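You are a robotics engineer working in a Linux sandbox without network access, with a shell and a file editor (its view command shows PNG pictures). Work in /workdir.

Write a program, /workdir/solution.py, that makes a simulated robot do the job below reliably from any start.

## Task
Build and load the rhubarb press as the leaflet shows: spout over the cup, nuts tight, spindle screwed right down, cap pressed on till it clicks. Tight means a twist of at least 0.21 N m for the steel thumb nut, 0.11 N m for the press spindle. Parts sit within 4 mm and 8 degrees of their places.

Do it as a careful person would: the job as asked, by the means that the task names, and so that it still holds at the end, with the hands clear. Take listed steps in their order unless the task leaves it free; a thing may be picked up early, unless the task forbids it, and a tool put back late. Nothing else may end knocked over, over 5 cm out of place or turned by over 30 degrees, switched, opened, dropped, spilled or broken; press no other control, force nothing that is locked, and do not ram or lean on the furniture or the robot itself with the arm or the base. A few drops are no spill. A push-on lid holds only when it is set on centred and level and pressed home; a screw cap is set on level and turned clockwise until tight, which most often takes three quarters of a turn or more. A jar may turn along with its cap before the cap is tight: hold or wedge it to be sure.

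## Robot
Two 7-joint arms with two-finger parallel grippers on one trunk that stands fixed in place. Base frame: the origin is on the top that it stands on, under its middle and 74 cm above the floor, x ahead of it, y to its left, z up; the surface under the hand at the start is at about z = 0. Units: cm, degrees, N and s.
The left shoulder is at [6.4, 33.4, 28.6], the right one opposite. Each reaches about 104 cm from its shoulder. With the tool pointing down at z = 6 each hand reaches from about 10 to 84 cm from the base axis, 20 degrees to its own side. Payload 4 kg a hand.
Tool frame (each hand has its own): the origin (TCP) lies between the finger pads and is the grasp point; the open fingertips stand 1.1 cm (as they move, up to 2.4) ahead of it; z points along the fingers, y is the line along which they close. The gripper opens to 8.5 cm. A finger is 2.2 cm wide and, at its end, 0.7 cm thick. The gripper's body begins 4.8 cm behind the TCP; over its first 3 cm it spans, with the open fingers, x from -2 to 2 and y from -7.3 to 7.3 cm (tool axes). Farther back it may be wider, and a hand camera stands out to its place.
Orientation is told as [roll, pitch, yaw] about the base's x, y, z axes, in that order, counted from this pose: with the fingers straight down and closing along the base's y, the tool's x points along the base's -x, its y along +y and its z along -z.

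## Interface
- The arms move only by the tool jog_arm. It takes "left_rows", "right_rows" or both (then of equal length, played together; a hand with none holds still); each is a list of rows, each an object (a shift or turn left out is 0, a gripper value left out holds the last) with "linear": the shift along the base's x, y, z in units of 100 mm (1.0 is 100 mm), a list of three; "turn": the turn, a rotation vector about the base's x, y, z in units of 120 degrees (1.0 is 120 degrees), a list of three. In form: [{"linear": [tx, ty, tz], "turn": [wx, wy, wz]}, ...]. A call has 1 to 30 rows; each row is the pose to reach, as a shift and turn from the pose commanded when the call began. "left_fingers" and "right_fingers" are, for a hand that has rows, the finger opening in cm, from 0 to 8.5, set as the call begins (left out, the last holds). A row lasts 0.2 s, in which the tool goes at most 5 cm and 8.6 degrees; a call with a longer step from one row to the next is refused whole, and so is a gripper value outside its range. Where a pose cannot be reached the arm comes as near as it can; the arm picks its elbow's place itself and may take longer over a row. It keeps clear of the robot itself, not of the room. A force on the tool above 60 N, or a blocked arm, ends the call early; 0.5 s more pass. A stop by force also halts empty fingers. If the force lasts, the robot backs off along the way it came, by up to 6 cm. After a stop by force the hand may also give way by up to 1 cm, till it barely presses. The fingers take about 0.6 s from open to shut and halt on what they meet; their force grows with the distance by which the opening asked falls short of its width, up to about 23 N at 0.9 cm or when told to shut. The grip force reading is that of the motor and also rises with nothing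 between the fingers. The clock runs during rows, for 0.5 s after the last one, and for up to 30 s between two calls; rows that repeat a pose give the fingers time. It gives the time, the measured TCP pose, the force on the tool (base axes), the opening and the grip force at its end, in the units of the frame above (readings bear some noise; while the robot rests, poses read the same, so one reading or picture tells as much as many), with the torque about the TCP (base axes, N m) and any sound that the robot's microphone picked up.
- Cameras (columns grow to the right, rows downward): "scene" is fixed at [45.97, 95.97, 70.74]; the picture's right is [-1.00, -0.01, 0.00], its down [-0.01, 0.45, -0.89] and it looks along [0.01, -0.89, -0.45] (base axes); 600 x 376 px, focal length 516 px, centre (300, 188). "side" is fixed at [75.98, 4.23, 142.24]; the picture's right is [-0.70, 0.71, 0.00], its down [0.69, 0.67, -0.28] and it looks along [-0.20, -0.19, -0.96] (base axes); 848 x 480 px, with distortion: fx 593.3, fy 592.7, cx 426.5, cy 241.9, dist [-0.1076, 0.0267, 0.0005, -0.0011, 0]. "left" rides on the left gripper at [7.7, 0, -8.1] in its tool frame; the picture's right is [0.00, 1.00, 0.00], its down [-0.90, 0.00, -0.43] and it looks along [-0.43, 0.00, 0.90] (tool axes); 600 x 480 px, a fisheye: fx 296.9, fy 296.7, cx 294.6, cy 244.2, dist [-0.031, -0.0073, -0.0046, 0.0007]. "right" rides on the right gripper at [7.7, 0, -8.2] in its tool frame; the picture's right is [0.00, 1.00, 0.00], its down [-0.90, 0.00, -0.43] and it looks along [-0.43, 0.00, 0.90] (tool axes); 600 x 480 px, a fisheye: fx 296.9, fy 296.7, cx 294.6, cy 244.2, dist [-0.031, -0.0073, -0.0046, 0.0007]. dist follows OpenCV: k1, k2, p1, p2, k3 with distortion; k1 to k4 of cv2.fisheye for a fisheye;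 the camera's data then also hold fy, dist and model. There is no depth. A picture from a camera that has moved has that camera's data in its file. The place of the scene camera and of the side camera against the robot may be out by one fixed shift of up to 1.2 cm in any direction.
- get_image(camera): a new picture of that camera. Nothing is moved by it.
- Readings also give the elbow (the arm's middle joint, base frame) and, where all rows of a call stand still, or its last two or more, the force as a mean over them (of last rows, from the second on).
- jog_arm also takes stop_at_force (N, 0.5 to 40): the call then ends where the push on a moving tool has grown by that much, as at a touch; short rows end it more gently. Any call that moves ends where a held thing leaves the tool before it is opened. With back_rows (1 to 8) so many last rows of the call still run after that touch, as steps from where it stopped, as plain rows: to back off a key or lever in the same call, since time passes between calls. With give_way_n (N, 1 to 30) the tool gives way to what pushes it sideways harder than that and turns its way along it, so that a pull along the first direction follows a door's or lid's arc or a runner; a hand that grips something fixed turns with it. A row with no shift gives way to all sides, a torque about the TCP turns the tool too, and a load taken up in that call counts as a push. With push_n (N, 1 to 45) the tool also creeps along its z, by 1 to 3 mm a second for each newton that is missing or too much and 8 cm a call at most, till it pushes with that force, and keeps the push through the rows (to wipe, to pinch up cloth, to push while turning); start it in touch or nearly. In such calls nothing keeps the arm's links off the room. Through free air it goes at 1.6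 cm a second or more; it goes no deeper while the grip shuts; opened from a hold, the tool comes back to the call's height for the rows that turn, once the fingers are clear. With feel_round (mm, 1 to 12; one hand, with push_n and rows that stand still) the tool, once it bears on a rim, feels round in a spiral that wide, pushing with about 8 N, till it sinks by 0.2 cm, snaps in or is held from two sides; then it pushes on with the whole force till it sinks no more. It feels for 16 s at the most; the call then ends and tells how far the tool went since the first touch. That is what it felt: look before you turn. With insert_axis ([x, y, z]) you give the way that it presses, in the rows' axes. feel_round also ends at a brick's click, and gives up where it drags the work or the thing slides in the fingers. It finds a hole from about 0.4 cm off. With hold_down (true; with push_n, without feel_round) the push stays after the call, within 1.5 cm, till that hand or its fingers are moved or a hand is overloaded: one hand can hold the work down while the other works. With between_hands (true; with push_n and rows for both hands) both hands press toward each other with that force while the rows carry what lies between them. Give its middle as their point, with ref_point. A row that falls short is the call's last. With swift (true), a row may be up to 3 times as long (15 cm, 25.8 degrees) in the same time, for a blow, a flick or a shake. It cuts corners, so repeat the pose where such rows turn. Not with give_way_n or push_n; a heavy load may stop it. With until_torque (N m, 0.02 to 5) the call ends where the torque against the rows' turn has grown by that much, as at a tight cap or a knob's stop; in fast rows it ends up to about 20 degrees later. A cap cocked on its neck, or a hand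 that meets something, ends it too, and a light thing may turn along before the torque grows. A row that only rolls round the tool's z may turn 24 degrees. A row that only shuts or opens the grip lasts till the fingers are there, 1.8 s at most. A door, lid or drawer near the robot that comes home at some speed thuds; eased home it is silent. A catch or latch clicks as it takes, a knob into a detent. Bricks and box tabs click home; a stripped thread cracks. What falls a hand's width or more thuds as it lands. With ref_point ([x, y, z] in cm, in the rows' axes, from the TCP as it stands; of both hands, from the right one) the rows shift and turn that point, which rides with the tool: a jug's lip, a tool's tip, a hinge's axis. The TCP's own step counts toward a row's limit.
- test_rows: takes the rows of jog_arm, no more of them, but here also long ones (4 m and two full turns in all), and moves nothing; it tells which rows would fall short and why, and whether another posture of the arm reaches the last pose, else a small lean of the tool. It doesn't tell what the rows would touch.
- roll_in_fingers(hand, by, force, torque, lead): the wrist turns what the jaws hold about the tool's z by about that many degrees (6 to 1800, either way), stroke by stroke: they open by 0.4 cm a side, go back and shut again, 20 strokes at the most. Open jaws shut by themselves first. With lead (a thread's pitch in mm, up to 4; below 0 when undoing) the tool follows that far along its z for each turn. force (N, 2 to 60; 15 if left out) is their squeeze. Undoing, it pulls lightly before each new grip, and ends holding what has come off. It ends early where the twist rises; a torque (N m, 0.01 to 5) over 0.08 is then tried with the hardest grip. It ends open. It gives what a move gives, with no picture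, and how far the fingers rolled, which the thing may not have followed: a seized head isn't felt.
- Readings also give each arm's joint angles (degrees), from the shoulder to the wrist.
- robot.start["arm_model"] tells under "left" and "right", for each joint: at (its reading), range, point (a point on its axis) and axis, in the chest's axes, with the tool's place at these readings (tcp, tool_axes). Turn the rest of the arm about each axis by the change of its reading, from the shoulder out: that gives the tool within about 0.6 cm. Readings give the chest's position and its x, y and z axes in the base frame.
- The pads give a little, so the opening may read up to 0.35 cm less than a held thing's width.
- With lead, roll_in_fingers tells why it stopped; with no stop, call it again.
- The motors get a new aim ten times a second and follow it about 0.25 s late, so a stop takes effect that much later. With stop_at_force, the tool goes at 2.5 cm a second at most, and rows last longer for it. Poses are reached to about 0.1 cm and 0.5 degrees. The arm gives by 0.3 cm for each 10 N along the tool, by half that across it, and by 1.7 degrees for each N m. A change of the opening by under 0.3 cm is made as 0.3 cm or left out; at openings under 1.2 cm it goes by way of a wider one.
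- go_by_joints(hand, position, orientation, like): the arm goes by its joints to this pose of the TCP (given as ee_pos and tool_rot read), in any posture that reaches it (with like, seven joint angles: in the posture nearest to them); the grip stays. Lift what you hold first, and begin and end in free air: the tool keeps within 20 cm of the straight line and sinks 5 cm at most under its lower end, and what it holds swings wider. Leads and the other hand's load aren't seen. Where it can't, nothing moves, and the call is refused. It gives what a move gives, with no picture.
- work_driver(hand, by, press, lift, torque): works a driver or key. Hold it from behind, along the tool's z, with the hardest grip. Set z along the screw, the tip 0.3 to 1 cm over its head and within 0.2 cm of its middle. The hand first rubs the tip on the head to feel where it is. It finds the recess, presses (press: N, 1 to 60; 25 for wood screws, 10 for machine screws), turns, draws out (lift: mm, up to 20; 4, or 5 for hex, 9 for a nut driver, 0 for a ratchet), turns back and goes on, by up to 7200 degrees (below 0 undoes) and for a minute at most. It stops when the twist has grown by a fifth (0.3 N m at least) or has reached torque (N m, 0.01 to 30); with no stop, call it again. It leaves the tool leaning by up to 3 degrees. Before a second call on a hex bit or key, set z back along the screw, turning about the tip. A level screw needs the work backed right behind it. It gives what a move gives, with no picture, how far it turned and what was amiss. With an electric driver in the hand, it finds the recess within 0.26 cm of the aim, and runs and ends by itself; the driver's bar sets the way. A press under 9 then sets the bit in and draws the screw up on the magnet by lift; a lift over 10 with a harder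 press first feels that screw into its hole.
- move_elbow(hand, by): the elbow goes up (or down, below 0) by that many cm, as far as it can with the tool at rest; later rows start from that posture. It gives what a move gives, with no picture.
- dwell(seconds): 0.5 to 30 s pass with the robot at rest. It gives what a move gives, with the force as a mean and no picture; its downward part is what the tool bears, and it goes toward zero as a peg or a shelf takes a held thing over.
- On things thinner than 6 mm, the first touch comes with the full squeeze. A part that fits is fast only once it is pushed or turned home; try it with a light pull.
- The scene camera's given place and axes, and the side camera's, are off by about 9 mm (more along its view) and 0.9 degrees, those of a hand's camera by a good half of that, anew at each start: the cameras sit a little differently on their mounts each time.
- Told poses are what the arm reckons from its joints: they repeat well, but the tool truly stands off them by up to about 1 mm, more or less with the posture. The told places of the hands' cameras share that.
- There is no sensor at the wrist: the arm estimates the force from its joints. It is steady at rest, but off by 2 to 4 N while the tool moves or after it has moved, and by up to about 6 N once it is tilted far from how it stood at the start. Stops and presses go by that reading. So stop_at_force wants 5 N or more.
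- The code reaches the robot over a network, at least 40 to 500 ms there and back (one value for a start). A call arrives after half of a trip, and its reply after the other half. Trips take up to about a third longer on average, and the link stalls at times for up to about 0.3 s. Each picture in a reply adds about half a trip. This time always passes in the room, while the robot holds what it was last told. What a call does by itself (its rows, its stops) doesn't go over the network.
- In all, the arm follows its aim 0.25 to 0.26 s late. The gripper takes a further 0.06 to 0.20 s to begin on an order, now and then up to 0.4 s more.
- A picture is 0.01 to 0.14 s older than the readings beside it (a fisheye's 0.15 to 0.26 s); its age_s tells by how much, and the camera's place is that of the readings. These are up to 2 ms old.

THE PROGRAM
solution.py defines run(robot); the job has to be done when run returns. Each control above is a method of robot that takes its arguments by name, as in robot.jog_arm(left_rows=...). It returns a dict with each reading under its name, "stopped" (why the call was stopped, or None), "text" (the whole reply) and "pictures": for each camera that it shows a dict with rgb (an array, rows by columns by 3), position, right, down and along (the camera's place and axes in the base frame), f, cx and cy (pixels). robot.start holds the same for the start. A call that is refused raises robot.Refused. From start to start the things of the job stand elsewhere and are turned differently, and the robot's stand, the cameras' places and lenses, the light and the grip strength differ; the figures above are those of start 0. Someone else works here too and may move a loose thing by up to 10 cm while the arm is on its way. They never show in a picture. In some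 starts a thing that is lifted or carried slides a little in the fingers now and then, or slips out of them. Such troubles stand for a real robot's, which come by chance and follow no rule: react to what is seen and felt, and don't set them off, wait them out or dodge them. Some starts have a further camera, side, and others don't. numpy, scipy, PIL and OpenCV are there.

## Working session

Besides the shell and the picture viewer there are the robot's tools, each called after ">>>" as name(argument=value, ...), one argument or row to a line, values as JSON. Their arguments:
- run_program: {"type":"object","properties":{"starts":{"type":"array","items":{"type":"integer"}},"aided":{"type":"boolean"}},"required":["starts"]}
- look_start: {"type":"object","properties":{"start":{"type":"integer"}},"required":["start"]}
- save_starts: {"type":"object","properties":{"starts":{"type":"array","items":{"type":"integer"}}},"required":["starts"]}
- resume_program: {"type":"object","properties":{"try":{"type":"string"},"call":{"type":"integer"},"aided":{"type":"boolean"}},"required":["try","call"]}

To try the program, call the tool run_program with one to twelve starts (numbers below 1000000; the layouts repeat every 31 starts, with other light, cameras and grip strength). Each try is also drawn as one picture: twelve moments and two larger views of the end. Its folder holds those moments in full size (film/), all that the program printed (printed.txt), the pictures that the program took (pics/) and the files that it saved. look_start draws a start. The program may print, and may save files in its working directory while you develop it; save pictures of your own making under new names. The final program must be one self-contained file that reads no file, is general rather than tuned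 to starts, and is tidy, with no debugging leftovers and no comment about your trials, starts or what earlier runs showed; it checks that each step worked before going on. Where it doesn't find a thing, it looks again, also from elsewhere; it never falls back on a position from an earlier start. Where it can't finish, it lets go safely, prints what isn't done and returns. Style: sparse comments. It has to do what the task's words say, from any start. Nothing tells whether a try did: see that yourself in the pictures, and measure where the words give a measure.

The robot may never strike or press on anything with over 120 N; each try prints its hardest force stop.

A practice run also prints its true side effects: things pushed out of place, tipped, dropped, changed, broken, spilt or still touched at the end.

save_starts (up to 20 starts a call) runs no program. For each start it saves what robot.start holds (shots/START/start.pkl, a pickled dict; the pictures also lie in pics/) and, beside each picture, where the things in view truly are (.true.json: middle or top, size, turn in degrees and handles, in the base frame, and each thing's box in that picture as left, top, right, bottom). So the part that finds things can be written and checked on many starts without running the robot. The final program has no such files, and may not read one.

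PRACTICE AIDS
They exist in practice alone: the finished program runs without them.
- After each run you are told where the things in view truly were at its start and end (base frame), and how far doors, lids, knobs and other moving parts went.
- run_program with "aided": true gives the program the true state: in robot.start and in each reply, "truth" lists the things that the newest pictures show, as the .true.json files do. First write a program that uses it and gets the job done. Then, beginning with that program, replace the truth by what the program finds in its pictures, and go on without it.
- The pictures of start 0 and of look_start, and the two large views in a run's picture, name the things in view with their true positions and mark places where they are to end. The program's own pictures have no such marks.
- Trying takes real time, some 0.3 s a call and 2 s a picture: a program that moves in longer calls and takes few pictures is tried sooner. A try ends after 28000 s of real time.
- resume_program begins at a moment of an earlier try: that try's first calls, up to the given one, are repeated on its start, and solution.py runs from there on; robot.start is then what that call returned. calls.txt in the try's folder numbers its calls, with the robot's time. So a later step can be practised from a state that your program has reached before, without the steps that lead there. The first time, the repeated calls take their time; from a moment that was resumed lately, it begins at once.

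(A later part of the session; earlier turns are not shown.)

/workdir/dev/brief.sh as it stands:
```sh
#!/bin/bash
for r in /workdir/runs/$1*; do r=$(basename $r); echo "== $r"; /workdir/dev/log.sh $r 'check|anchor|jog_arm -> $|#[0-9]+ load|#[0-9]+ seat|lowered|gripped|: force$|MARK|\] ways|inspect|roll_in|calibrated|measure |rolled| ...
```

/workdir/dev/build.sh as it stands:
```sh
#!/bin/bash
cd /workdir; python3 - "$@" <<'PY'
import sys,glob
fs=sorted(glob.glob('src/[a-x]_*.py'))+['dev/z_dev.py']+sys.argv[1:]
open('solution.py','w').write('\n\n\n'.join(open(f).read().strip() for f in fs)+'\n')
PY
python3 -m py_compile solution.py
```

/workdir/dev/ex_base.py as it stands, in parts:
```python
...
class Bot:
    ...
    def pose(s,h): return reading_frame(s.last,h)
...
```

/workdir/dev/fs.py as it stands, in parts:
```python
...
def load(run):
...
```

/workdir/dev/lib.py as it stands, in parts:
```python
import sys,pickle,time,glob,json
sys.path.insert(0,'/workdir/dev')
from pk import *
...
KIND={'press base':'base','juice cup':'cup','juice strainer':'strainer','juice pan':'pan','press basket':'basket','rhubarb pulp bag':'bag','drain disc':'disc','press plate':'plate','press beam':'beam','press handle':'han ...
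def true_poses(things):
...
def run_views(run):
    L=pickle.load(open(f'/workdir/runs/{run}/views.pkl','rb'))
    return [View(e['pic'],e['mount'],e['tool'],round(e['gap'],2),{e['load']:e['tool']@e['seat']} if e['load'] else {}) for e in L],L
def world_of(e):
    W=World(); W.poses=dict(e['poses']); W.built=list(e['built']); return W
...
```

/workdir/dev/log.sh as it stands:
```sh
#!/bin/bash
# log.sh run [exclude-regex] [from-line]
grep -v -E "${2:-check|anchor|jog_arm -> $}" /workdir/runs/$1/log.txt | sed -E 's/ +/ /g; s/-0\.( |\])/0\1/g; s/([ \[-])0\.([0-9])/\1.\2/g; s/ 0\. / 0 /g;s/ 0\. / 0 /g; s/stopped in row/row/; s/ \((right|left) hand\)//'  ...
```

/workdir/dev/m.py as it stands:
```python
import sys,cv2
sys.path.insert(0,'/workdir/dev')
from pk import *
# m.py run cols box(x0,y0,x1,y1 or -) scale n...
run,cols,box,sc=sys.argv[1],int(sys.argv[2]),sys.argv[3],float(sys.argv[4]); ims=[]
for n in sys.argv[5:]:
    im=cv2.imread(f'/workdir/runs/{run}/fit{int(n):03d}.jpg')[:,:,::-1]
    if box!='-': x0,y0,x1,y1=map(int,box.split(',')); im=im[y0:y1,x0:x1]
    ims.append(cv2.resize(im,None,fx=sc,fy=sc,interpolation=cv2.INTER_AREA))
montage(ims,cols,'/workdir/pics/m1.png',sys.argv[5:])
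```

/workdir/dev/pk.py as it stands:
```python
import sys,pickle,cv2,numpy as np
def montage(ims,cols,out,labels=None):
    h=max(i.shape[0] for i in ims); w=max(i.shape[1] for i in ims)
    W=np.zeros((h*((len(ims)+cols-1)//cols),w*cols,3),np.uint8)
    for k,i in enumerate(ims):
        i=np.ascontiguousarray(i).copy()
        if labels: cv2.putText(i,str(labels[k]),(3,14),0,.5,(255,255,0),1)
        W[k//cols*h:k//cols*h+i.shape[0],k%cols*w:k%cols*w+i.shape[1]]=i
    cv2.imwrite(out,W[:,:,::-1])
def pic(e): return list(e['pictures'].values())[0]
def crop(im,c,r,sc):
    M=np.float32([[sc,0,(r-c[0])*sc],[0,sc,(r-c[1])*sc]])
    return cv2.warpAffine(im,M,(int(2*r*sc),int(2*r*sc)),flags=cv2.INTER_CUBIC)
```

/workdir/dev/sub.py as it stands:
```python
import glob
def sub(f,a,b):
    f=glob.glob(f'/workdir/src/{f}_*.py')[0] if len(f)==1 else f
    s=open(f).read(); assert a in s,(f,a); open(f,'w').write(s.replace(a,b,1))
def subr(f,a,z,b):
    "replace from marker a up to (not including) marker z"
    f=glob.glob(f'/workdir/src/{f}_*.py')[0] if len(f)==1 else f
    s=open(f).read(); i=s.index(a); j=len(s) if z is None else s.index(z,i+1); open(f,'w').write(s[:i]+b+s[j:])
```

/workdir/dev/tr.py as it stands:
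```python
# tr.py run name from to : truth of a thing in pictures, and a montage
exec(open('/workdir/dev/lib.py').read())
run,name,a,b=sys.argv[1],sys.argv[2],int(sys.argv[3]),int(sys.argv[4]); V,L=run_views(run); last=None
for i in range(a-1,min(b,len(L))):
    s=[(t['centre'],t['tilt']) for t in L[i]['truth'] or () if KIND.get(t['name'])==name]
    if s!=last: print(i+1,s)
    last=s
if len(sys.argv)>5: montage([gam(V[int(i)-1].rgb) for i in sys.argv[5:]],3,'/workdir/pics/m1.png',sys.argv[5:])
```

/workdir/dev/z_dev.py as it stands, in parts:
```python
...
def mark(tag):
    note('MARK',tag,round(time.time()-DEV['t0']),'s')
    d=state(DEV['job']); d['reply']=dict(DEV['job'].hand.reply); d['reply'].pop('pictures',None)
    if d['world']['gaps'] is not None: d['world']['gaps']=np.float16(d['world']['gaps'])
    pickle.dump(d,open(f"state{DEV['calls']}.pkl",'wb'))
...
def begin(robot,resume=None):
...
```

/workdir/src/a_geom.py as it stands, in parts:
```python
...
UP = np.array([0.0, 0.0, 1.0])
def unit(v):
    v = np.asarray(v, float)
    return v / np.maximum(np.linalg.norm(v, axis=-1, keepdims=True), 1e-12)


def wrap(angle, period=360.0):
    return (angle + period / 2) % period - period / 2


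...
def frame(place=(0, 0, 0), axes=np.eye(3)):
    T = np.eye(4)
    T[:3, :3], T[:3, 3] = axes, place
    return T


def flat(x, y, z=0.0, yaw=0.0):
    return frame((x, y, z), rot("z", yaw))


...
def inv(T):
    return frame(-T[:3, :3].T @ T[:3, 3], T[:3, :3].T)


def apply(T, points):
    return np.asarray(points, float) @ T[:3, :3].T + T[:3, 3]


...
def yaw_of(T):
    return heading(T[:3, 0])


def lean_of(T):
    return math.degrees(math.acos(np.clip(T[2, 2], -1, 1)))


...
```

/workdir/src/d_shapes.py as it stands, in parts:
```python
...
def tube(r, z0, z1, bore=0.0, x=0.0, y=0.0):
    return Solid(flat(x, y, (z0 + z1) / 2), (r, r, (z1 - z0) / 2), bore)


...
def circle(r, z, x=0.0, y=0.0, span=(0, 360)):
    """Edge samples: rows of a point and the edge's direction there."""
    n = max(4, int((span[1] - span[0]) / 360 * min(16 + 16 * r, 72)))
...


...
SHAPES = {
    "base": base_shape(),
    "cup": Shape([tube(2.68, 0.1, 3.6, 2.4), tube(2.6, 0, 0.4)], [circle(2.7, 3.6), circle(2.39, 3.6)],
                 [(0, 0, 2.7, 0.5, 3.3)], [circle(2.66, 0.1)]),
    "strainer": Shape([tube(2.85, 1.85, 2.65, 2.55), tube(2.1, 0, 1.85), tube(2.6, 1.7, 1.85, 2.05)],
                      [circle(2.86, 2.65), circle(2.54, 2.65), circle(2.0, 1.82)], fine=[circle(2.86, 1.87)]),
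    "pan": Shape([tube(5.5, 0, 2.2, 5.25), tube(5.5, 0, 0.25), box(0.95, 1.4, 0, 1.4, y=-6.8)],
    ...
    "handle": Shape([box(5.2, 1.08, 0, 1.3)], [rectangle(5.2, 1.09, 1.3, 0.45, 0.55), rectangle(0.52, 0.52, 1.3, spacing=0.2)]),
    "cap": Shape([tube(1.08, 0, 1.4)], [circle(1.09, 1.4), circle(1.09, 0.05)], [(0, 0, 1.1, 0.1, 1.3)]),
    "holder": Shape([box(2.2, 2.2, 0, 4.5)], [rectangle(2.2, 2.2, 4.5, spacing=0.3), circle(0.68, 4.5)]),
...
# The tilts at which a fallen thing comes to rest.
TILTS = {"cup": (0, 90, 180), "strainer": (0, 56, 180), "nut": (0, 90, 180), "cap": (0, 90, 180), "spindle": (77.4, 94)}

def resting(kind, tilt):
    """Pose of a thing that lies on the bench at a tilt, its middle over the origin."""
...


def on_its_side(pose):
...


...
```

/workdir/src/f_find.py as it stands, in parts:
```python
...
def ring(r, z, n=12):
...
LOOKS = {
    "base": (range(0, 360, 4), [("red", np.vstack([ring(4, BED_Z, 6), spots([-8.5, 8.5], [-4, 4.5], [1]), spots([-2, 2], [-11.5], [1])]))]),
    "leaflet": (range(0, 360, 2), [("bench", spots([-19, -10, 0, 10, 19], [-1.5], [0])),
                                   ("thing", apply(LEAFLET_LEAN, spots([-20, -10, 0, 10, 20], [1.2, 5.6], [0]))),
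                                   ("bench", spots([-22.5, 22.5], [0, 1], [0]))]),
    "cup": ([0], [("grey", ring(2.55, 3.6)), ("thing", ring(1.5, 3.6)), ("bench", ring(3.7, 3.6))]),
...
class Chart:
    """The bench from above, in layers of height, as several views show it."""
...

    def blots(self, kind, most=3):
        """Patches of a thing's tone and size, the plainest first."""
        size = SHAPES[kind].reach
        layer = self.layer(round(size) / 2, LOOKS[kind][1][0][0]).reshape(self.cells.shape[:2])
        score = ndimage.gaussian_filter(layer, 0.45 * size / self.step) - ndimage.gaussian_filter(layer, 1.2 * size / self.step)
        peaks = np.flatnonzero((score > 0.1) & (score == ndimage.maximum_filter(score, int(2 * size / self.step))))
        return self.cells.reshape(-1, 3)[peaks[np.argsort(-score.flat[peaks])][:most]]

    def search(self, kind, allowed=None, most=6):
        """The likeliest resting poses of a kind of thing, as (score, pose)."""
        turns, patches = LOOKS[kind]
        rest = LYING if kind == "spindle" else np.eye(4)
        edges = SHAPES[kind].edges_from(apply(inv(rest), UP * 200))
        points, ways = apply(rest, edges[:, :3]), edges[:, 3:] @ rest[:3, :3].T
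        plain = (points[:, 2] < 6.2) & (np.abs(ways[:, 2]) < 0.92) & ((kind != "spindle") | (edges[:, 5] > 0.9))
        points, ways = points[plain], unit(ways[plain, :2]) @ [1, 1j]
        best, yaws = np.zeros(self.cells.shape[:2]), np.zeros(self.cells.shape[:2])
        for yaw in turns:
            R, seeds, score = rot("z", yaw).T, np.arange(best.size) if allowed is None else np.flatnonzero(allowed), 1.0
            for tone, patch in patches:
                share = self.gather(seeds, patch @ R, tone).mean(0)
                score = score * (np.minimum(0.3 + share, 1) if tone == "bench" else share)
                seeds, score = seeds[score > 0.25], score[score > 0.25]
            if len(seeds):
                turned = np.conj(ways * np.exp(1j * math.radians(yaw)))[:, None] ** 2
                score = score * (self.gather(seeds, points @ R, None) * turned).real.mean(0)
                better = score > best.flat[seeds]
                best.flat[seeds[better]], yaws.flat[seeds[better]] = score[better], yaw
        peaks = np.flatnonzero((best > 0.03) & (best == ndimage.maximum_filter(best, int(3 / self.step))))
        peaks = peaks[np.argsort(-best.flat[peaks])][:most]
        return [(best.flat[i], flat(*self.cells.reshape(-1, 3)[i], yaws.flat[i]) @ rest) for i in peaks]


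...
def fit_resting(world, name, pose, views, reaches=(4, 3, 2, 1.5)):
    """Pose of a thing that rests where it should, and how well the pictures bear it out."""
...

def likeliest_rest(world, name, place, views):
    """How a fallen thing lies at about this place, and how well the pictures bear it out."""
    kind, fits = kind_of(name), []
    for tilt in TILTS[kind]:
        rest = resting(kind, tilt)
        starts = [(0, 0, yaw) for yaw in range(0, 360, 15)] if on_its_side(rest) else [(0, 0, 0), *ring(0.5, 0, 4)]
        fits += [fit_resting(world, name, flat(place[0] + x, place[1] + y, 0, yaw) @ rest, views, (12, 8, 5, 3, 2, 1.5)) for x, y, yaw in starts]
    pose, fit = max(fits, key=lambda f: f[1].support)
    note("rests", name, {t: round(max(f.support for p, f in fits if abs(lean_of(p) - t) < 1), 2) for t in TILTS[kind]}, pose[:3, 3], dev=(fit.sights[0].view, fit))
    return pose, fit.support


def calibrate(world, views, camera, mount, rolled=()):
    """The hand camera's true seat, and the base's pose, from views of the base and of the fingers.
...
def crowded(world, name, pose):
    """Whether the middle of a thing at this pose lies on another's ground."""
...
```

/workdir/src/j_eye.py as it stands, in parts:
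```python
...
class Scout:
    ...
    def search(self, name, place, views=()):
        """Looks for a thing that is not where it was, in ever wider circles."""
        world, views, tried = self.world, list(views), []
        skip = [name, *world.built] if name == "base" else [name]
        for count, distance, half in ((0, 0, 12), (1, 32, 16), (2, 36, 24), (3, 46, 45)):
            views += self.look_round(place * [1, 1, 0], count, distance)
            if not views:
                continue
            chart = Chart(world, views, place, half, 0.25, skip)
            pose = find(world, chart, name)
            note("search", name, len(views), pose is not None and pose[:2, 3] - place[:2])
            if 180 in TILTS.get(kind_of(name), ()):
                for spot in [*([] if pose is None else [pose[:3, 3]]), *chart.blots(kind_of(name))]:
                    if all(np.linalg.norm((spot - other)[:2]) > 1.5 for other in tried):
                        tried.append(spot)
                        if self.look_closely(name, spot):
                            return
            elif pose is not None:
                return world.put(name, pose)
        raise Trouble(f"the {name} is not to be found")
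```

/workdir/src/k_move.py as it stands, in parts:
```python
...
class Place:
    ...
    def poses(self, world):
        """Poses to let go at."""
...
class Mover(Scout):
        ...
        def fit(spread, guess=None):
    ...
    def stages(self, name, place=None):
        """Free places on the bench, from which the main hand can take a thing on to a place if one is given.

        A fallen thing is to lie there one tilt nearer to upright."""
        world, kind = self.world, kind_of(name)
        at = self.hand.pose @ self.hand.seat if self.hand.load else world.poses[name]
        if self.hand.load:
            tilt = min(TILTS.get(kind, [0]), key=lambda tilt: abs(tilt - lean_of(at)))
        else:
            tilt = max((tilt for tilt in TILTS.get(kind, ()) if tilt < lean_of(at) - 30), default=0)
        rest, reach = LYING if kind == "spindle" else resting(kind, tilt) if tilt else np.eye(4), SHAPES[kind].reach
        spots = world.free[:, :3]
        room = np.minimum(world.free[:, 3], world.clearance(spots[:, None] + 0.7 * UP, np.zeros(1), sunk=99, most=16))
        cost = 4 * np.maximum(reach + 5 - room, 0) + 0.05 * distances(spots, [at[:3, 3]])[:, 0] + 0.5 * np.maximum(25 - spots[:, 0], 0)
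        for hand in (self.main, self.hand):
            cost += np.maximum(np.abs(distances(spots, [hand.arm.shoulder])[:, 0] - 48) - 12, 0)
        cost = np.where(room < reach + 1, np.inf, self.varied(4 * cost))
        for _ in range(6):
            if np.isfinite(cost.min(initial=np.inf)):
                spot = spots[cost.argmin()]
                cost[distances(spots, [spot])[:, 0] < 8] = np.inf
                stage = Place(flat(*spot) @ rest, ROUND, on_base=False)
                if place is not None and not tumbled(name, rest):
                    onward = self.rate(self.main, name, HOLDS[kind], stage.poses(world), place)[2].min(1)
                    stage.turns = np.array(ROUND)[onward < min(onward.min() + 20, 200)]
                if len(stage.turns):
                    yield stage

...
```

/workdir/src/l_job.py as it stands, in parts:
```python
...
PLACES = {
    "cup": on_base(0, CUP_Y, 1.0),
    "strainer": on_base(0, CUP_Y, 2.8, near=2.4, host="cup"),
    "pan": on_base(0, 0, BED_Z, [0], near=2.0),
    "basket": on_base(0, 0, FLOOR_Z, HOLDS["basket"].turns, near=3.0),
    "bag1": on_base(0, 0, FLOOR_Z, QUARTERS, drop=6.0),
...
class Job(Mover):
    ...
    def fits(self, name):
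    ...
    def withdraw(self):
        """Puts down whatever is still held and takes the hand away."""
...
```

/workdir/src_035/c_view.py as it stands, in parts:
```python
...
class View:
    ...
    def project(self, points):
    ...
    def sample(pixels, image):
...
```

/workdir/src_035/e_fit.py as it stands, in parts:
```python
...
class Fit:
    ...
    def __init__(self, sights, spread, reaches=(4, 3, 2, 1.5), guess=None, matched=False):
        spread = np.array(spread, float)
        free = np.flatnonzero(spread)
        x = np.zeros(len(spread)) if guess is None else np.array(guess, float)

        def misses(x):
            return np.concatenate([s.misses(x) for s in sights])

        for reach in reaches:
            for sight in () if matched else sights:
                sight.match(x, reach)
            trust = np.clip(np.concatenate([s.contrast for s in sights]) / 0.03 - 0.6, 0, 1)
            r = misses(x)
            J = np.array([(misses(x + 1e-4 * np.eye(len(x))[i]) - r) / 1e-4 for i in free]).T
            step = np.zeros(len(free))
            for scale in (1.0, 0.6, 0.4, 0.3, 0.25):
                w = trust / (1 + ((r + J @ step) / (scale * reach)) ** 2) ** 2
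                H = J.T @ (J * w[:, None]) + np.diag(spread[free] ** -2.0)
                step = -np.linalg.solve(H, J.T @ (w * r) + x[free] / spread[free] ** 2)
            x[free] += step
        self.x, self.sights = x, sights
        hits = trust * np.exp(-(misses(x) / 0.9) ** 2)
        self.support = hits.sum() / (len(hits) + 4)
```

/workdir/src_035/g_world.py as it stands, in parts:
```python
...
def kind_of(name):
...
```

View /workdir/pics/m1.png

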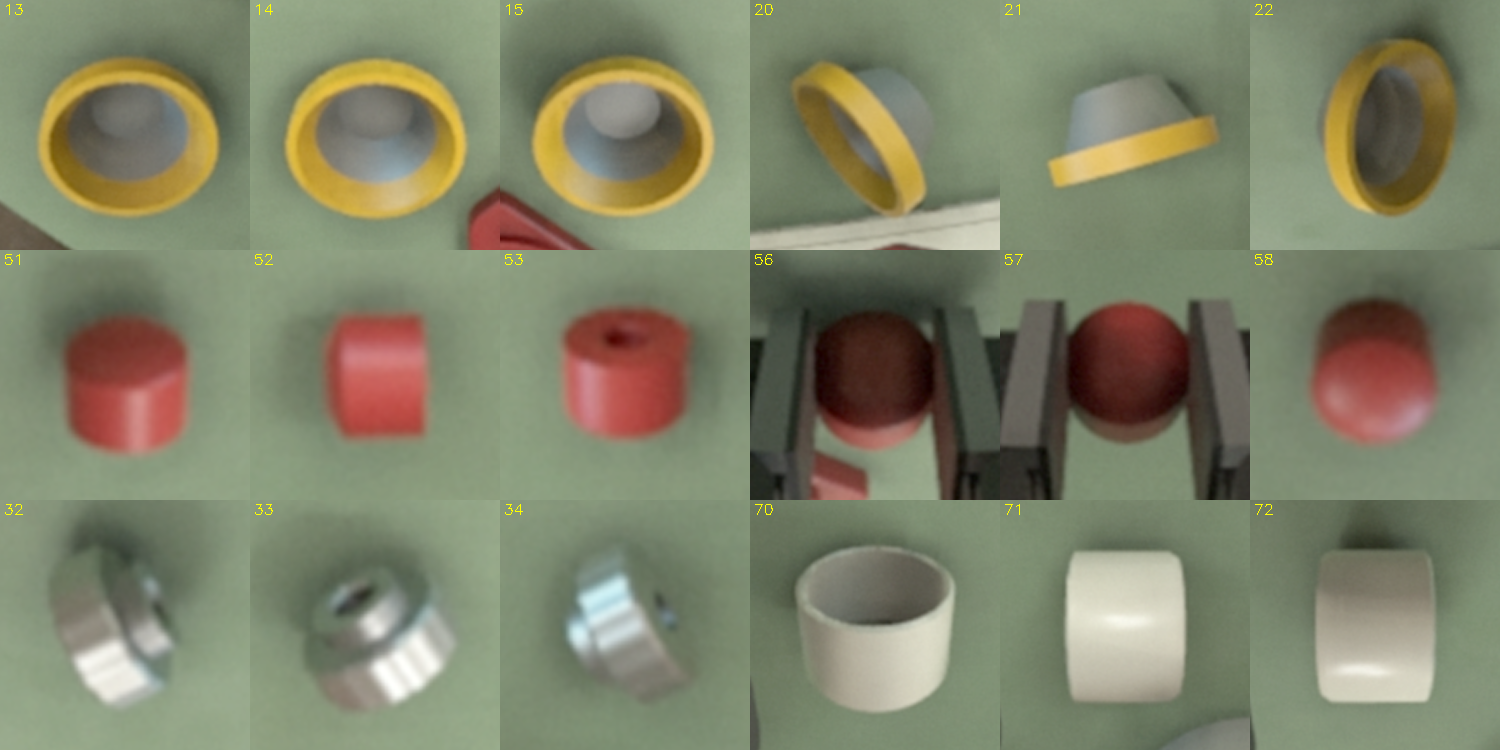

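```bash
cd /workdir && cat > /tmp/e.py <<'E'
import sys; sys.path.insert(0,'/workdir/dev')
from sub import *
sub('d','''[tube(2.85, 1.85, 2.65, 2.55), tube(2.1, 0, 1.85), tube(2.6, 1.7, 1.85, 2.05)],''','''[tube(2.85, 1.85, 2.65, 2.55), tube(2.6, 1.8, 1.9, 2.05), tube(2.05, 1.3, 1.8), tube(1.75, 0.6, 1.3), tube(1.45, 0, 0.6)],''')
sub('d','fine=[circle(2.86, 1.87)]','fine=[circle(2.86, 1.87), circle(1.45, 0)]')
sub('d','[(0, 0, 1.1, 0.1, 1.3)]),','[(0, 0, 1.1, 0.1, 1.3)], [circle(0.35, 0)]),')
sub('d','(0, 56, 180)','(0, 53, 180)')
sub('e','''        self.support = hits.sum() / (len(hits) + 4)''','''        self.support, self.evidence = hits.sum() / (len(hits) + 4), (hits - 0.35).sum()''')
sub('f','''    pose, fit = max(fits, key=lambda f: f[1].support)
    note("rests", name, {t: round(max(f.support for p''','''    pose, fit = max(fits, key=lambda f: f[1].evidence)
    note("rests", name, fit.support, {t: round(max(f.evidence for p''')
sub('f',''' < 1), 2) for t in TILTS[kind]}''',''' < 1)) for t in TILTS[kind]}, round(max([f.evidence for p, f in fits if p[:3, 2] @ pose[:3, 2] < -0.7], default=-99))''')
sub('k','''default=0)
''','''default=0)
            tilt = max(tilt, lean_of(at) - 100)
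''')
E
python3 /tmp/e.py
cat > /tmp/a.py <<'E'
exec(open('/workdir/dev/lib.py').read())
def note(*a,**k): print(*a)
for run in ('038_start57','038_start38'):
    V,L=run_views(run)
    for l in open(f'runs/{run}/log.txt'):
        if ' rests ' in l:
            i=int(l.split('|p')[1].split(']')[0]); name=l.split()[2]; e=L[i-1]; W=world_of(e); p=W.poses.pop(name)[:3,3]
            t=min((t for t in e['truth'] if KIND.get(t['name'])==kind_of(name)),key=lambda t:np.linalg.norm(t['centre']-p))
            t0=time.time(); bl=Chart(W,V[i-3:i],p,12,.25,[name]).blots(kind_of(name))
            print(t['tilt'],np.linalg.norm(bl[:,:2]-t['centre'][:2],axis=1),end=' '); likeliest_rest(W,name,bl[0] if len(bl) else p,V[i-3:i])
print(time.time()-t0)
E
python3 /tmp/a.py
```

```text
0 [ 0.92 17.  ] rests strainer 0.8225923838362815 {0: 279, 53: -60, 180: -31} -31 [ 63.01 -22.8    0.  ]
53 [ 1.07 12.86 12.28] rests strainer 0.22117300503536846 {0: -90, 53: -67, 180: -54} -90 [ 43.17 -51.73   2.65]
0 [13.99  0.21  9.71] rests nut1 0.3614335702707688 {0: 1, 90: -5, 180: 3} 1 [ 51.57 -12.12   1.6 ]
90 [11.52  0.57 13.1 ] rests nut1 0.2451282805153196 {0: -13, 90: -22, 180: -24} -24 [ 51.48 -12.29   0.  ]
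180 [10.05  0.09 11.93] rests nut1 0.36855367593810934 {0: 4, 90: -1, 180: -8} -8 [ 51.49 -12.16   0.  ]
0 [ 0.07  7.15 12.2 ] rests cap 0.8034422931420123 {0: 96, 90: 14, 180: 82} 82 [43.57  1.78  0.  ]
87 [ 0.09 11.68  7.52] rests cap 0.7256509310575701 {0: 26, 90: 91, 180: 17} 91 [ 60.24 -20.25   1.08]
0 [ 0.01 13.88] rests cap 0.7941312680254029 {0: 93, 90: 14, 180: 85} 85 [21.6 18.8  0. ]
0 [ 0.35 14.65  9.55] rests cup 0.7340916751704218 {0: 173, 90: -13, 180: 77} 77 [ 52.65 -13.28   0.  ]
90 [ 0.33 11.73] rests cup 0.6346585792191249 {0: -83, 90: 98, 180: -40} 46 [13.5   0.78  2.68]
0 [0.79] rests strainer 0.8332208239100726 {0: 285, 53: -38, 180: -8} -8 [23.48  7.06  0.  ]
0 [1.06] rests strainer 0.8246503835750184 {0: 280, 53: -44, 180: -29} -29 [13.22 22.29  0.  ]
0 [ 8.39  0.16 13.99] rests nut1 0.3595728577087301 {0: -1, 90: -6, 180: 3} -1 [ 52.79 -14.09   1.6 ]
90 [11.9  10.04  0.4 ] rests nut1 0.11120680559291209 {0: -66, 90: -59, 180: -85} -64 [34.77 18.22  1.45]
180 [12.21  0.12  9.92] rests nut1 0.34999673700047795 {0: 1, 90: -5, 180: 0} 0 [ 53.26 -13.87   0.  ]
0 [ 0.13  4.46 10.67] rests cap 0.7546432866129164 {0: 85, 90: 19, 180: 75} 75 [27.02 -2.04  0.  ]
87 [ 0.1  14.11 12.9 ] rests cap 0.6718899822491214 {0: 30, 90: 78, 180: 16} 76 [28.11  7.74  1.08]
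0 [ 0.06 13.78 12.2 ] rests cap 0.7939999637510196 {0: 93, 90: 12, 180: 77} 77 [ 47.93 -53.43   0.  ]
0 [ 0.39 13.89 12.2 ] rests cup 0.7478305900616169 {0: 183, 90: -11, 180: 77} 77 [ 53.64 -15.13   0.  ]
90 [16.86  0.44 16.7 ] rests cup 0.182877532136797 {0: -70, 90: -38, 180: -45} -62 [36.91 14.01  2.68]
180 [ 0.26 12.11 14.16] rests cup 0.5549690210626692 {0: 9, 90: -46, 180: 66} 9 [ 54.07 -17.52   3.6 ]
1.5812139511108398
```

```bash
cd /workdir && cat > /tmp/e.py <<'E'
import sys; sys.path.insert(0,'/workdir/dev')
from sub import *
sub('d','[(0, 0, 1.1, 0.1, 1.3)], [circle(0.35, 0)]),','[(0, 0, 1.1, 0.1, 1.3)]),')
subr('f','    def blots(self','    def search(self, kind','''    def blots(self, name, most=3):
        """Free places with a patch of a thing's tone and size, the plainest and most central first."""
        size, cells = SHAPES[kind_of(name)].reach, self.cells.reshape(-1, 3)
        layer = np.maximum(self.layer(round(size) / 2, LOOKS[kind_of(name)][1][0][0]).reshape(self.cells.shape[:2]) - 0.3, 0)
        score = ndimage.gaussian_filter(layer, 0.45 * size / self.step) - ndimage.gaussian_filter(layer, 1.2 * size / self.step)
        peaks = np.flatnonzero((score > 0.04) & (score == ndimage.maximum_filter(score, int(2 * size / self.step))))
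        merit = score.flat[peaks] * np.exp(-np.linalg.norm(cells[peaks] - cells.mean(0), axis=1) / 20)
        return [spot for spot in cells[peaks[np.argsort(-merit)]] if not crowded(self.world, name, frame(spot))][:most]

''')
sub('j','chart.blots(kind_of(name))','chart.blots(name)')
sub('f','''def likeliest_rest(''','''def hole_shows(pose, views):
    """Evidence that the dark hole in the cap's underside lies where a pose has it."""
    evidence = 0
    for view in views:
        if unit(pose[:3, 3] - view.pose[:3, 3]) @ pose[:3, 2] > 0.25:
            middle, around = (view.sample(view.project(apply(pose, ring(r, 0))), view.rgb).sum(1) for r in (0.12, 0.75))
            evidence += 150 * (np.clip(1 - middle.mean() / np.median(around), 0, 0.3) - 0.12)
    return evidence


def likeliest_rest(''')
sub('f','''    pose, fit = max(fits, key=lambda f: f[1].evidence)
''','''    for pose, fit in fits if kind == "cap" else ():
        fit.evidence += hole_shows(pose, views)
    pose, fit = max(fits, key=lambda f: f[1].evidence)
''')
E
python3 /tmp/e.py; sed -i 's/\.blots(kind_of(name))/.blots(name); bl=np.array(bl).reshape(-1,3)/' /tmp/a.py; python3 /tmp/a.py
```

```text
0 [0.54] rests strainer 0.822637586727533 {0: 279, 53: -49, 180: -41} -41 [ 63.01 -22.8    0.  ]
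53 [1.25] rests strainer 0.21661675109704953 {0: -95, 53: -62, 180: -56} -95 [ 43.38 -51.81   2.65]
0 [0.21] rests nut1 0.6630186797411266 {0: 95, 90: -17, 180: 3} 3 [ 44.4  -23.69   0.  ]
90 [ 0.58 13.21] rests nut1 0.43177010074114247 {0: -16, 90: 30, 180: -13} -2 [ 60.29 -22.16   1.45]
180 [0.09] rests nut1 0.5237467193675608 {0: 29, 90: -3, 180: 68} 29 [ 45.58 -20.14   1.6 ]
0 [0.07] rests cap 0.8034422931420123 {0: 96, 90: 3, 180: 44} 44 [43.57  1.78  0.  ]
87 [0.09] rests cap 0.7590317694122353 {0: 26, 90: 106, 180: -21} 74 [ 60.64 -21.64   1.08]
0 [0.01] rests cap 0.7941312680254029 {0: 93, 90: 6, 180: 64} 64 [21.6 18.8  0. ]
0 [ 0.06 14.96 12.35] rests cup 0.7337403121400657 {0: 173, 90: -16, 180: 76} 76 [ 52.66 -13.28   0.  ]
90 [ 0.27 11.73] rests cup 0.6353924945404225 {0: -80, 90: 98, 180: -39} 46 [13.5   0.78  2.68]
0 [0.93] rests strainer 0.8331581932039235 {0: 285, 53: -40, 180: -8} -8 [23.48  7.06  0.  ]
0 [0.94] rests strainer 0.8264064348380328 {0: 282, 53: -41, 180: -41} -41 [13.22 22.29  0.  ]
0 [ 0.16 13.99] rests nut1 0.65267880983223 {0: 92, 90: -19, 180: 11} 11 [ 45.02 -12.54   0.  ]
90 [10.04 11.9   0.4 ] rests nut1 0.1321695611802826 {0: -53, 90: -51, 180: -68} -74 [39.74 13.27  1.45]
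180 [0.12] rests nut1 0.5349873186354661 {0: 31, 90: 4, 180: 73} 31 [ 41.87 -17.36   1.6 ]
0 [0.13] rests cap 0.7546432866129164 {0: 85, 90: 14, 180: 39} 39 [27.02 -2.04  0.  ]
87 [0.1] rests cap 0.751824113012834 {0: 30, 90: 107, 180: -27} 56 [28.07  7.77  1.08]
0 [0.06] rests cap 0.7939999637510196 {0: 93, 90: 4, 180: 50} 50 [ 47.93 -53.43   0.  ]
0 [ 0.14 14.02] rests cup 0.7479823379563407 {0: 183, 90: -11, 180: 77} 77 [ 53.64 -15.13   0.  ]
90 [ 0.35 16.86] rests cup 0.6687514082072386 {0: -67, 90: 131, 180: -26} 74 [25.09  3.29  2.68]
180 [ 0.26 14.45 12.14] rests cup 0.5549690210626692 {0: 9, 90: -46, 180: 66} 9 [ 54.07 -17.52   3.6 ]
1.5629839897155762
```

```bash
cd /workdir && cat > /tmp/e.py <<'E'
import sys; sys.path.insert(0,'/workdir/dev')
from sub import *
subr('f','    kind, fits = kind_of(name), []\n    for tilt','    note("rests"','''    kind, fits = kind_of(name), []
    middle, rests = UP * SHAPES[kind].middle[2], [resting(kind, tilt) for tilt in TILTS[kind]]
    for offsets, step in (([(0, 0, 0), *ring(0.3 * SHAPES[kind].reach, 0, 4)], 30), ([(0, 0, 0)], 15)):
        for rest, offset in itertools.product(rests, offsets):
            for yaw in range(0, 360, step) if on_its_side(rest) else [0]:
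                pose, fit = fit_resting(world, name, flat(*(place + offset)[:2], 0, yaw) @ rest, views, (12, 8, 5, 3, 2, 1.5))
                fit.evidence += hole_shows(pose, views) if kind == "cap" else 0
                fits.append((pose, fit))
        pose, fit = max(fits, key=lambda f: f[1].evidence)
        place = apply(pose, middle)
''')
E
python3 /tmp/e.py; python3 /tmp/a.py | grep -v "^0 "
```

```text
53 [1.25] rests strainer 0.6646036504319198 {0: -92, 53: 166, 180: -67} -99 [ 44.45 -53.39   1.16]
90 [ 0.58 13.21] rests nut1 0.5332095300948735 {0: 7, 90: 67, 180: -4} 30 [ 59.76 -20.19   1.45]
180 [0.09] rests nut1 0.5239563870876104 {0: 23, 90: -2, 180: 68} 23 [ 45.58 -20.14   1.6 ]
87 [0.09] rests cap 0.7662609071055104 {0: 26, 90: 107, 180: -21} 74 [ 60.64 -21.64   1.08]
90 [ 0.27 11.73] rests cup 0.6343573842345408 {0: -80, 90: 98, 180: -40} 46 [13.5   0.78  2.68]
90 [10.04 11.9   0.4 ] rests nut1 0.2197977078372946 {0: -33, 90: -38, 180: -60} -60 [39.9  12.81  0.  ]
180 [0.12] rests nut1 0.5349873186354661 {0: 24, 90: 10, 180: 73} 24 [ 41.87 -17.36   1.6 ]
87 [0.1] rests cap 0.751824113012834 {0: 30, 90: 107, 180: -25} 56 [28.07  7.77  1.08]
90 [ 0.35 16.86] rests cup 0.6685347190003751 {0: -59, 90: 131, 180: -29} 74 [25.09  3.29  2.68]
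180 [ 0.26 14.45 12.14] rests cup 0.5548701865960786 {0: 9, 90: -43, 180: 66} 9 [ 54.07 -17.52   3.6 ]
4.1199915409088135
```

```bash
cd /workdir && cat > dev/tum2.py <<'E'
@guarded
def run(robot):
    RES=('038_start38',225) if abs(robot.start['clock']-583)<8 else ('038_start57',205)
    job=begin(robot,RES); left=list(PLACES); W=job.world
    for n in ('cup','strainer','nut1','cap'): W.poses[n]=flat(*apply(W.poses[n],SHAPES[kind_of(n)].middle)[:2])
    try:
        while left:
            job.fit(left[0]); mark(left.pop(0))
    except (Trouble, robot.Refused) as t: print(t); note('GAVE UP',t)
    job.withdraw()
E
dev/build.sh dev/tum2.py
```

```text
(no output)
```

>>> resume_program(
  try="038_start57",
  call=205,
  aided=true,
)

```text
start 57: the program ran to its end; ended at 1146 s after 342 calls; force stops 0; side effects: none; picture: runs/039_start57/film.png
truly, at the start (base frame, cm): press base middle [54.1, -35.7, 9.2], turned 135.0 degrees; juice cup middle [52.7, -13.3, 1.8], turned 108.0 degrees; juice strainer middle [63.1, -22.8, 1.3], turned -75.0 degrees; juice pan middle [75.8, -43.5, 1.1], turned 137.0 degrees; press basket middle [87.8, -50.0, 2.9], turned 143.0 degrees; rhubarb pulp bag middle [67.7, -54.2, 0.9], turned -137.0 degrees; drain disc middle [73.0, -61.3, 0.5], turned 164.0 degrees; rhubarb pulp bag middle [64.0, -70.3, 0.9], turned -33.0 degrees; press plate middle [57.5, -58.7, 1.4], turned 38.0 degrees; press beam middle [31.7, 1.9, 0.9], turned -45.0 degrees; press handle middle [23.5, -19.9, 0.7], turned -36.0 degrees; steel thumb nut middle [44.5, -23.7, 0.8], turned 127.0 degrees; steel thumb nut middle [33.8, -38.9, 0.8], turned -145.0 degrees; press spindle middle [44.0, -8.7, 1.4], turned 45.0 degrees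; spindle cap middle [43.6, 1.8, 0.9], turned 107.0 degrees; rhubarb press leaflet middle [30.9, -61.6, 13.3], turned 131.0 degrees
truly, at the end (base frame, cm): press base middle [54.1, -35.7, 9.2], turned 135.0 degrees; juice cup middle [58.4, -31.6, 2.8], turned -3.0 degrees; juice strainer middle [58.5, -31.5, 4.1], turned -95.0 degrees; juice pan middle [52.6, -37.2, 6.7], turned 137.0 degrees; press basket middle [51.6, -38.3, 8.9], turned 158.0 degrees; rhubarb pulp bag middle [51.6, -38.1, 6.9], turned -135.0 degrees; drain disc middle [51.6, -38.1, 8.2], turned 131.0 degrees; rhubarb pulp bag middle [52.0, -37.7, 9.6], turned 46.0 degrees; press plate middle [51.6, -38.3, 11.9], turned 69.0 degrees; press beam middle [51.6, -38.2, 16.7], turned -45.0 degrees; press handle middle [23.5, -19.9, 0.7], turned -36.0 degrees; steel thumb nut middle [54.4, -18.0, 1.4], turned -165.0 degrees; steel thumb nut middle [33.8, -38.9, 0.8], turned -145.0 degrees; press spindle middle [44.1, -8.9, 1.4], turned 12.0 degrees; spindle cap middle [21.6, 18.8, 0.9], turned 155.0 degrees
cup: not where they were: cup
strainer: not where they were: strainer
basket: the fingers got no proper hold of the basket
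basket: not where they were: basket
nut1: not where they were: nut1
nut1: no hand can get hold of the nut1
nut1: no hand can get hold of the nut1
nut1: no hand can get hold of the nut1
nut1: no hand can get hold of the nut1
nut1: no hand can get hold of the nut1
nut1: no hand can get hold of the nut1
nut1: no hand can get hold of the nut1
nut1: no hand can get hold of the nut1
nut1: no hand can get hold of the nut1
nut1: no hand can get hold of the nut1
nut1: no hand can get hold of the nut1
the nut1 could not be fitted
```

```bash
cd /workdir && ls runs | tail -1; dev/brief.sh 039 | sed 's/np.float64//g'
```

```text
039_start57
== 039_start57
[208|p1] search cup 1 False
[214|p4]#1 rests cup .61 {0: -74, 90: 108, 180: -40} 49 [13.45 .76 2.68]
[214|p4] TROUBLE cup not where they were: cup
[215|p4] stage right cup 2.30 [ 54.6 -17.19] 26.79 50.00
[225|p6] refused it found no way there; nothing moved [ 51.4 37.9 2.7 102.1 -43.3 32.8 28.4] [ 34.74 21.95 6.76 126.72 -75.23 -16.67 50.45]
[257|p13] search strainer 1 False
[264|p16]#10 rests strainer .67 {0: -90, 53: 167, 180: -61} -99 [ 44.49 -53.36 1.16]
[264|p16] TROUBLE strainer not where they were: strainer
[265|p16] stage right strainer 2.25 [ 54.6 -17.19] 17.23 23.00
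[331|p30] TROUBLE basket the fingers got no proper hold of the basket
[335|p31] search basket 1 False
[337|p32] search basket 2 False
[341|p34] search basket 4 [-7.74 1.8 ]
[341|p34] TROUBLE basket not where they were: basket
[344|p35] search bag1 1 [.05 .08]
[478|p65] search nut1 1 [.17 .04]
[484|p68]#61 rests nut1 .50 {0: 19, 90: -4, 180: 59} 19 [ 45.6 -20.15 1.6 ]
[484|p68] TROUBLE nut1 not where they were: nut1
[485|p68] stage right nut1 1.05 [ 53.8 -17.19] 45.34 40.00
[504|p72] TROUBLE nut1 no hand can get hold of the nut1
[545|p72] GAVE UP the nut1 could not be fitted
```

```bash
cd /workdir && grep -n "inspect\|MARK\|little off" runs/039_start57/log.txt runs/039_start57/printed.txt | cut -d: -f3- | sed -E 's/ +/ /g' | sed -n 7,40p; python3 dev/tr.py 039_start57 bag 36 66;  python3 dev/tr.py 039_start57 disc 36 66; python3 dev/tr.py 039_start57 spindle 1 72; grep "inspect disc\|inspect bag" runs/035_start61/log.txt;  python3 dev/tr.py 035_start61 disc 1 100; python3 dev/tr.py 035_start61 bag 1 100
```

```text
[363|p39]#30 inspect basket 0.79 0.97 [-0.1 0.09] 0.04
[363|p39] MARK basket 145 s
[385|p44]#36 inspect bag1 0.59 0.39 [-0.06 -0.06] -2.34
[385|p44] MARK bag1 159 s
[407|p49]#42 inspect disc 0.71 0.59 [ 0.07 -0.06] 0.00
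[407|p49] MARK disc 172 s
[429|p54]#48 inspect bag2 0.39 0.78 [ 0.06 -0.03] -1.81
[429|p54] MARK bag2 185 s
[452|p59]#54 inspect plate 0.51 0.96 [-0.1 0.07] 0.00
[452|p59] MARK plate 204 s
[473|p64]#60 inspect beam 0.76 0.75 [ 0.01 -0. ] -0.18
[473|p64] MARK beam 223 s
36 [([67.7, -54.2, 0.9], 0), ([64.0, -70.3, 0.9], 0)]
41 [([67.6, -54.3, 0.9], 0), ([64.0, -70.3, 0.9], 0)]
42 [([51.5, -38.2, 21.4], 0), ([64.0, -70.3, 0.9], 0)]
43 [([51.5, -38.1, 14.4], 1), ([64.0, -70.3, 0.9], 0)]
44 [([51.7, -38.1, 6.9], 0), ([64.0, -70.3, 0.9], 0)]
51 [([51.7, -38.1, 6.9], 0), ([64.0, -70.2, 0.9], 1)]
52 [([51.7, -38.1, 6.9], 0), ([51.6, -38.2, 21.5], 1)]
53 [([51.7, -38.1, 6.9], 0), ([51.6, -38.1, 14.4], 1)]
54 [([51.6, -38.1, 6.9], 0), ([52.0, -37.7, 9.6], 0)]
36 [([73.0, -61.3, 0.5], 0)]
46 [([73.0, -61.2, 0.5], 0)]
47 [([51.6, -38.2, 21.0], 0)]
48 [([51.6, -38.1, 14.0], 0)]
49 [([51.6, -38.1, 8.3], 0)]
59 [([51.6, -38.1, 8.2], 0)]
1 [([44.0, -8.7, 1.4], 77)]
62 [([44.1, -8.9, 1.4], 77)]
[137|p36]#30 inspect bag1 0.71 0.54 [-0.07 -0.04] -0.58
[159|p41]#36 inspect disc 0.59 0.63 [ 0.09 -0.04] 0.00
[180|p46]#42 inspect bag2 0.68 0.85 [ 0.38 -0.16] 0.00
[190|p48]#45 inspect bag2 0.76 0.84 [ 0.05 -0.03] -0.22
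1 [([74.1, -51.1, 0.5], 0)]
39 [([60.1, -30.7, 21.0], 0)]
40 [([60.1, -30.8, 14.1], 0)]
41 [([60.1, -30.8, 8.3], 0)]
46 [([59.9, -30.5, 8.3], 0)]
48 [([59.9, -30.6, 8.3], 0)]
53 [([59.9, -30.6, 8.2], 0)]
71 [([60.0, -30.6, 8.2], 0)]
1 [([53.2, -42.7, 0.9], 0), ([83.8, -56.2, 0.9], 0)]
33 [([53.2, -42.7, 0.9], 0), ([83.9, -56.2, 1.0], 1)]
34 [([53.2, -42.7, 0.9], 0), ([60.1, -30.9, 21.4], 1)]
35 [([53.2, -42.7, 0.9], 0), ([60.2, -30.8, 14.5], 1)]
36 [([53.2, -42.7, 0.9], 0), ([60.1, -30.8, 6.9], 0)]
44 [([60.1, -30.8, 21.4], 1), ([60.1, -30.8, 6.9], 0)]
45 [([60.2, -30.8, 14.4], 1), ([60.1, -30.8, 6.9], 0)]
46 [([60.0, -30.4, 9.6], 0), ([60.1, -30.8, 6.9], 0)]
48 [([60.1, -30.8, 9.6], 0), ([60.2, -30.9, 6.9], 0)]
79 [([60.2, -30.8, 9.6], 0), ([60.2, -30.9, 6.9], 0)]
```

```bash
cd /workdir && cat > dev/bags.py <<'E'
exec(open('/workdir/dev/lib.py').read())
for pat in sys.argv[1:]:
  for d in sorted(glob.glob(f'/workdir/runs/{pat}_start*')):
    if not os.path.exists(d+'/views.pkl'): continue
    L=pickle.load(open(d+'/views.pkl','rb')); out=[]; last=None
    for e in L:
        if not e['truth'] or 'bag1' not in e['built']: continue
        P=true_poses(e['truth'])
        if 'base' not in P: continue
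        B=inv(P['base']); st=sorted((apply(B,t['centre']).tolist()+[wrap(t['yaw']-yaw_of(P['base']),90)] for t in e['truth'] if KIND.get(t['name']) in('bag','disc') and np.linalg.norm(apply(B,t['centre'])[:2])<2 and t['centre'][2]<10.5),key=lambda p:p[2])
        s=[np.hypot(*p[:2]) for p in st]
        if last is None or len(s)!=len(last) or np.abs(np.array(s)-last).max(initial=0)>.12: out.append('/'.join(f'{10*v:.0f}' for v in s)); last=s
        end=st
    if out: print(os.path.basename(d),' '.join(out),'| yaw',[round(p[3]) for p in end[::2]])
E
sed -i '1a import os' dev/bags.py; python3 dev/bags.py 029 030 034 035 039; python3 dev/m.py 039_start57 2 - 1 47 48
```

```text
029_start24 1 1/0 | yaw [0]
029_start3 1 1/1 | yaw [0]
030_start0 1 1/1 1/1/0 | yaw [0, -1]
030_start24 1 1/1 1/1/2 | yaw [0, 0]
034_start38 1 1/1 1/1/2 | yaw [-1, 0]
034_start53 1 1/1 1/1/0 | yaw [-1, 0]
034_start54 1 1/1 1/1/1 | yaw [0, 0]
034_start56 1 1/1 1/1/1 | yaw [-1, 0]
034_start57 1 1/1 1/1/0 | yaw [0, 0]
034_start58 1 1/4 1/1 1/1/0 | yaw [0, 0]
035_start35 0 0/1 0/1/2 | yaw [0, 0]
035_start57 0 0/0 0/0/0 | yaw [1, 0]
035_start59 1 1/1 1/1/2 | yaw [0, 0]
035_start60 3 3/1 3/1/2 3/2/3 | yaw [0, 0]
035_start61 1 1/1 1/5/5 1/4/1 | yaw [1, 0]
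039_start57 1 1/1 1/1/6 | yaw [0, 1]
```

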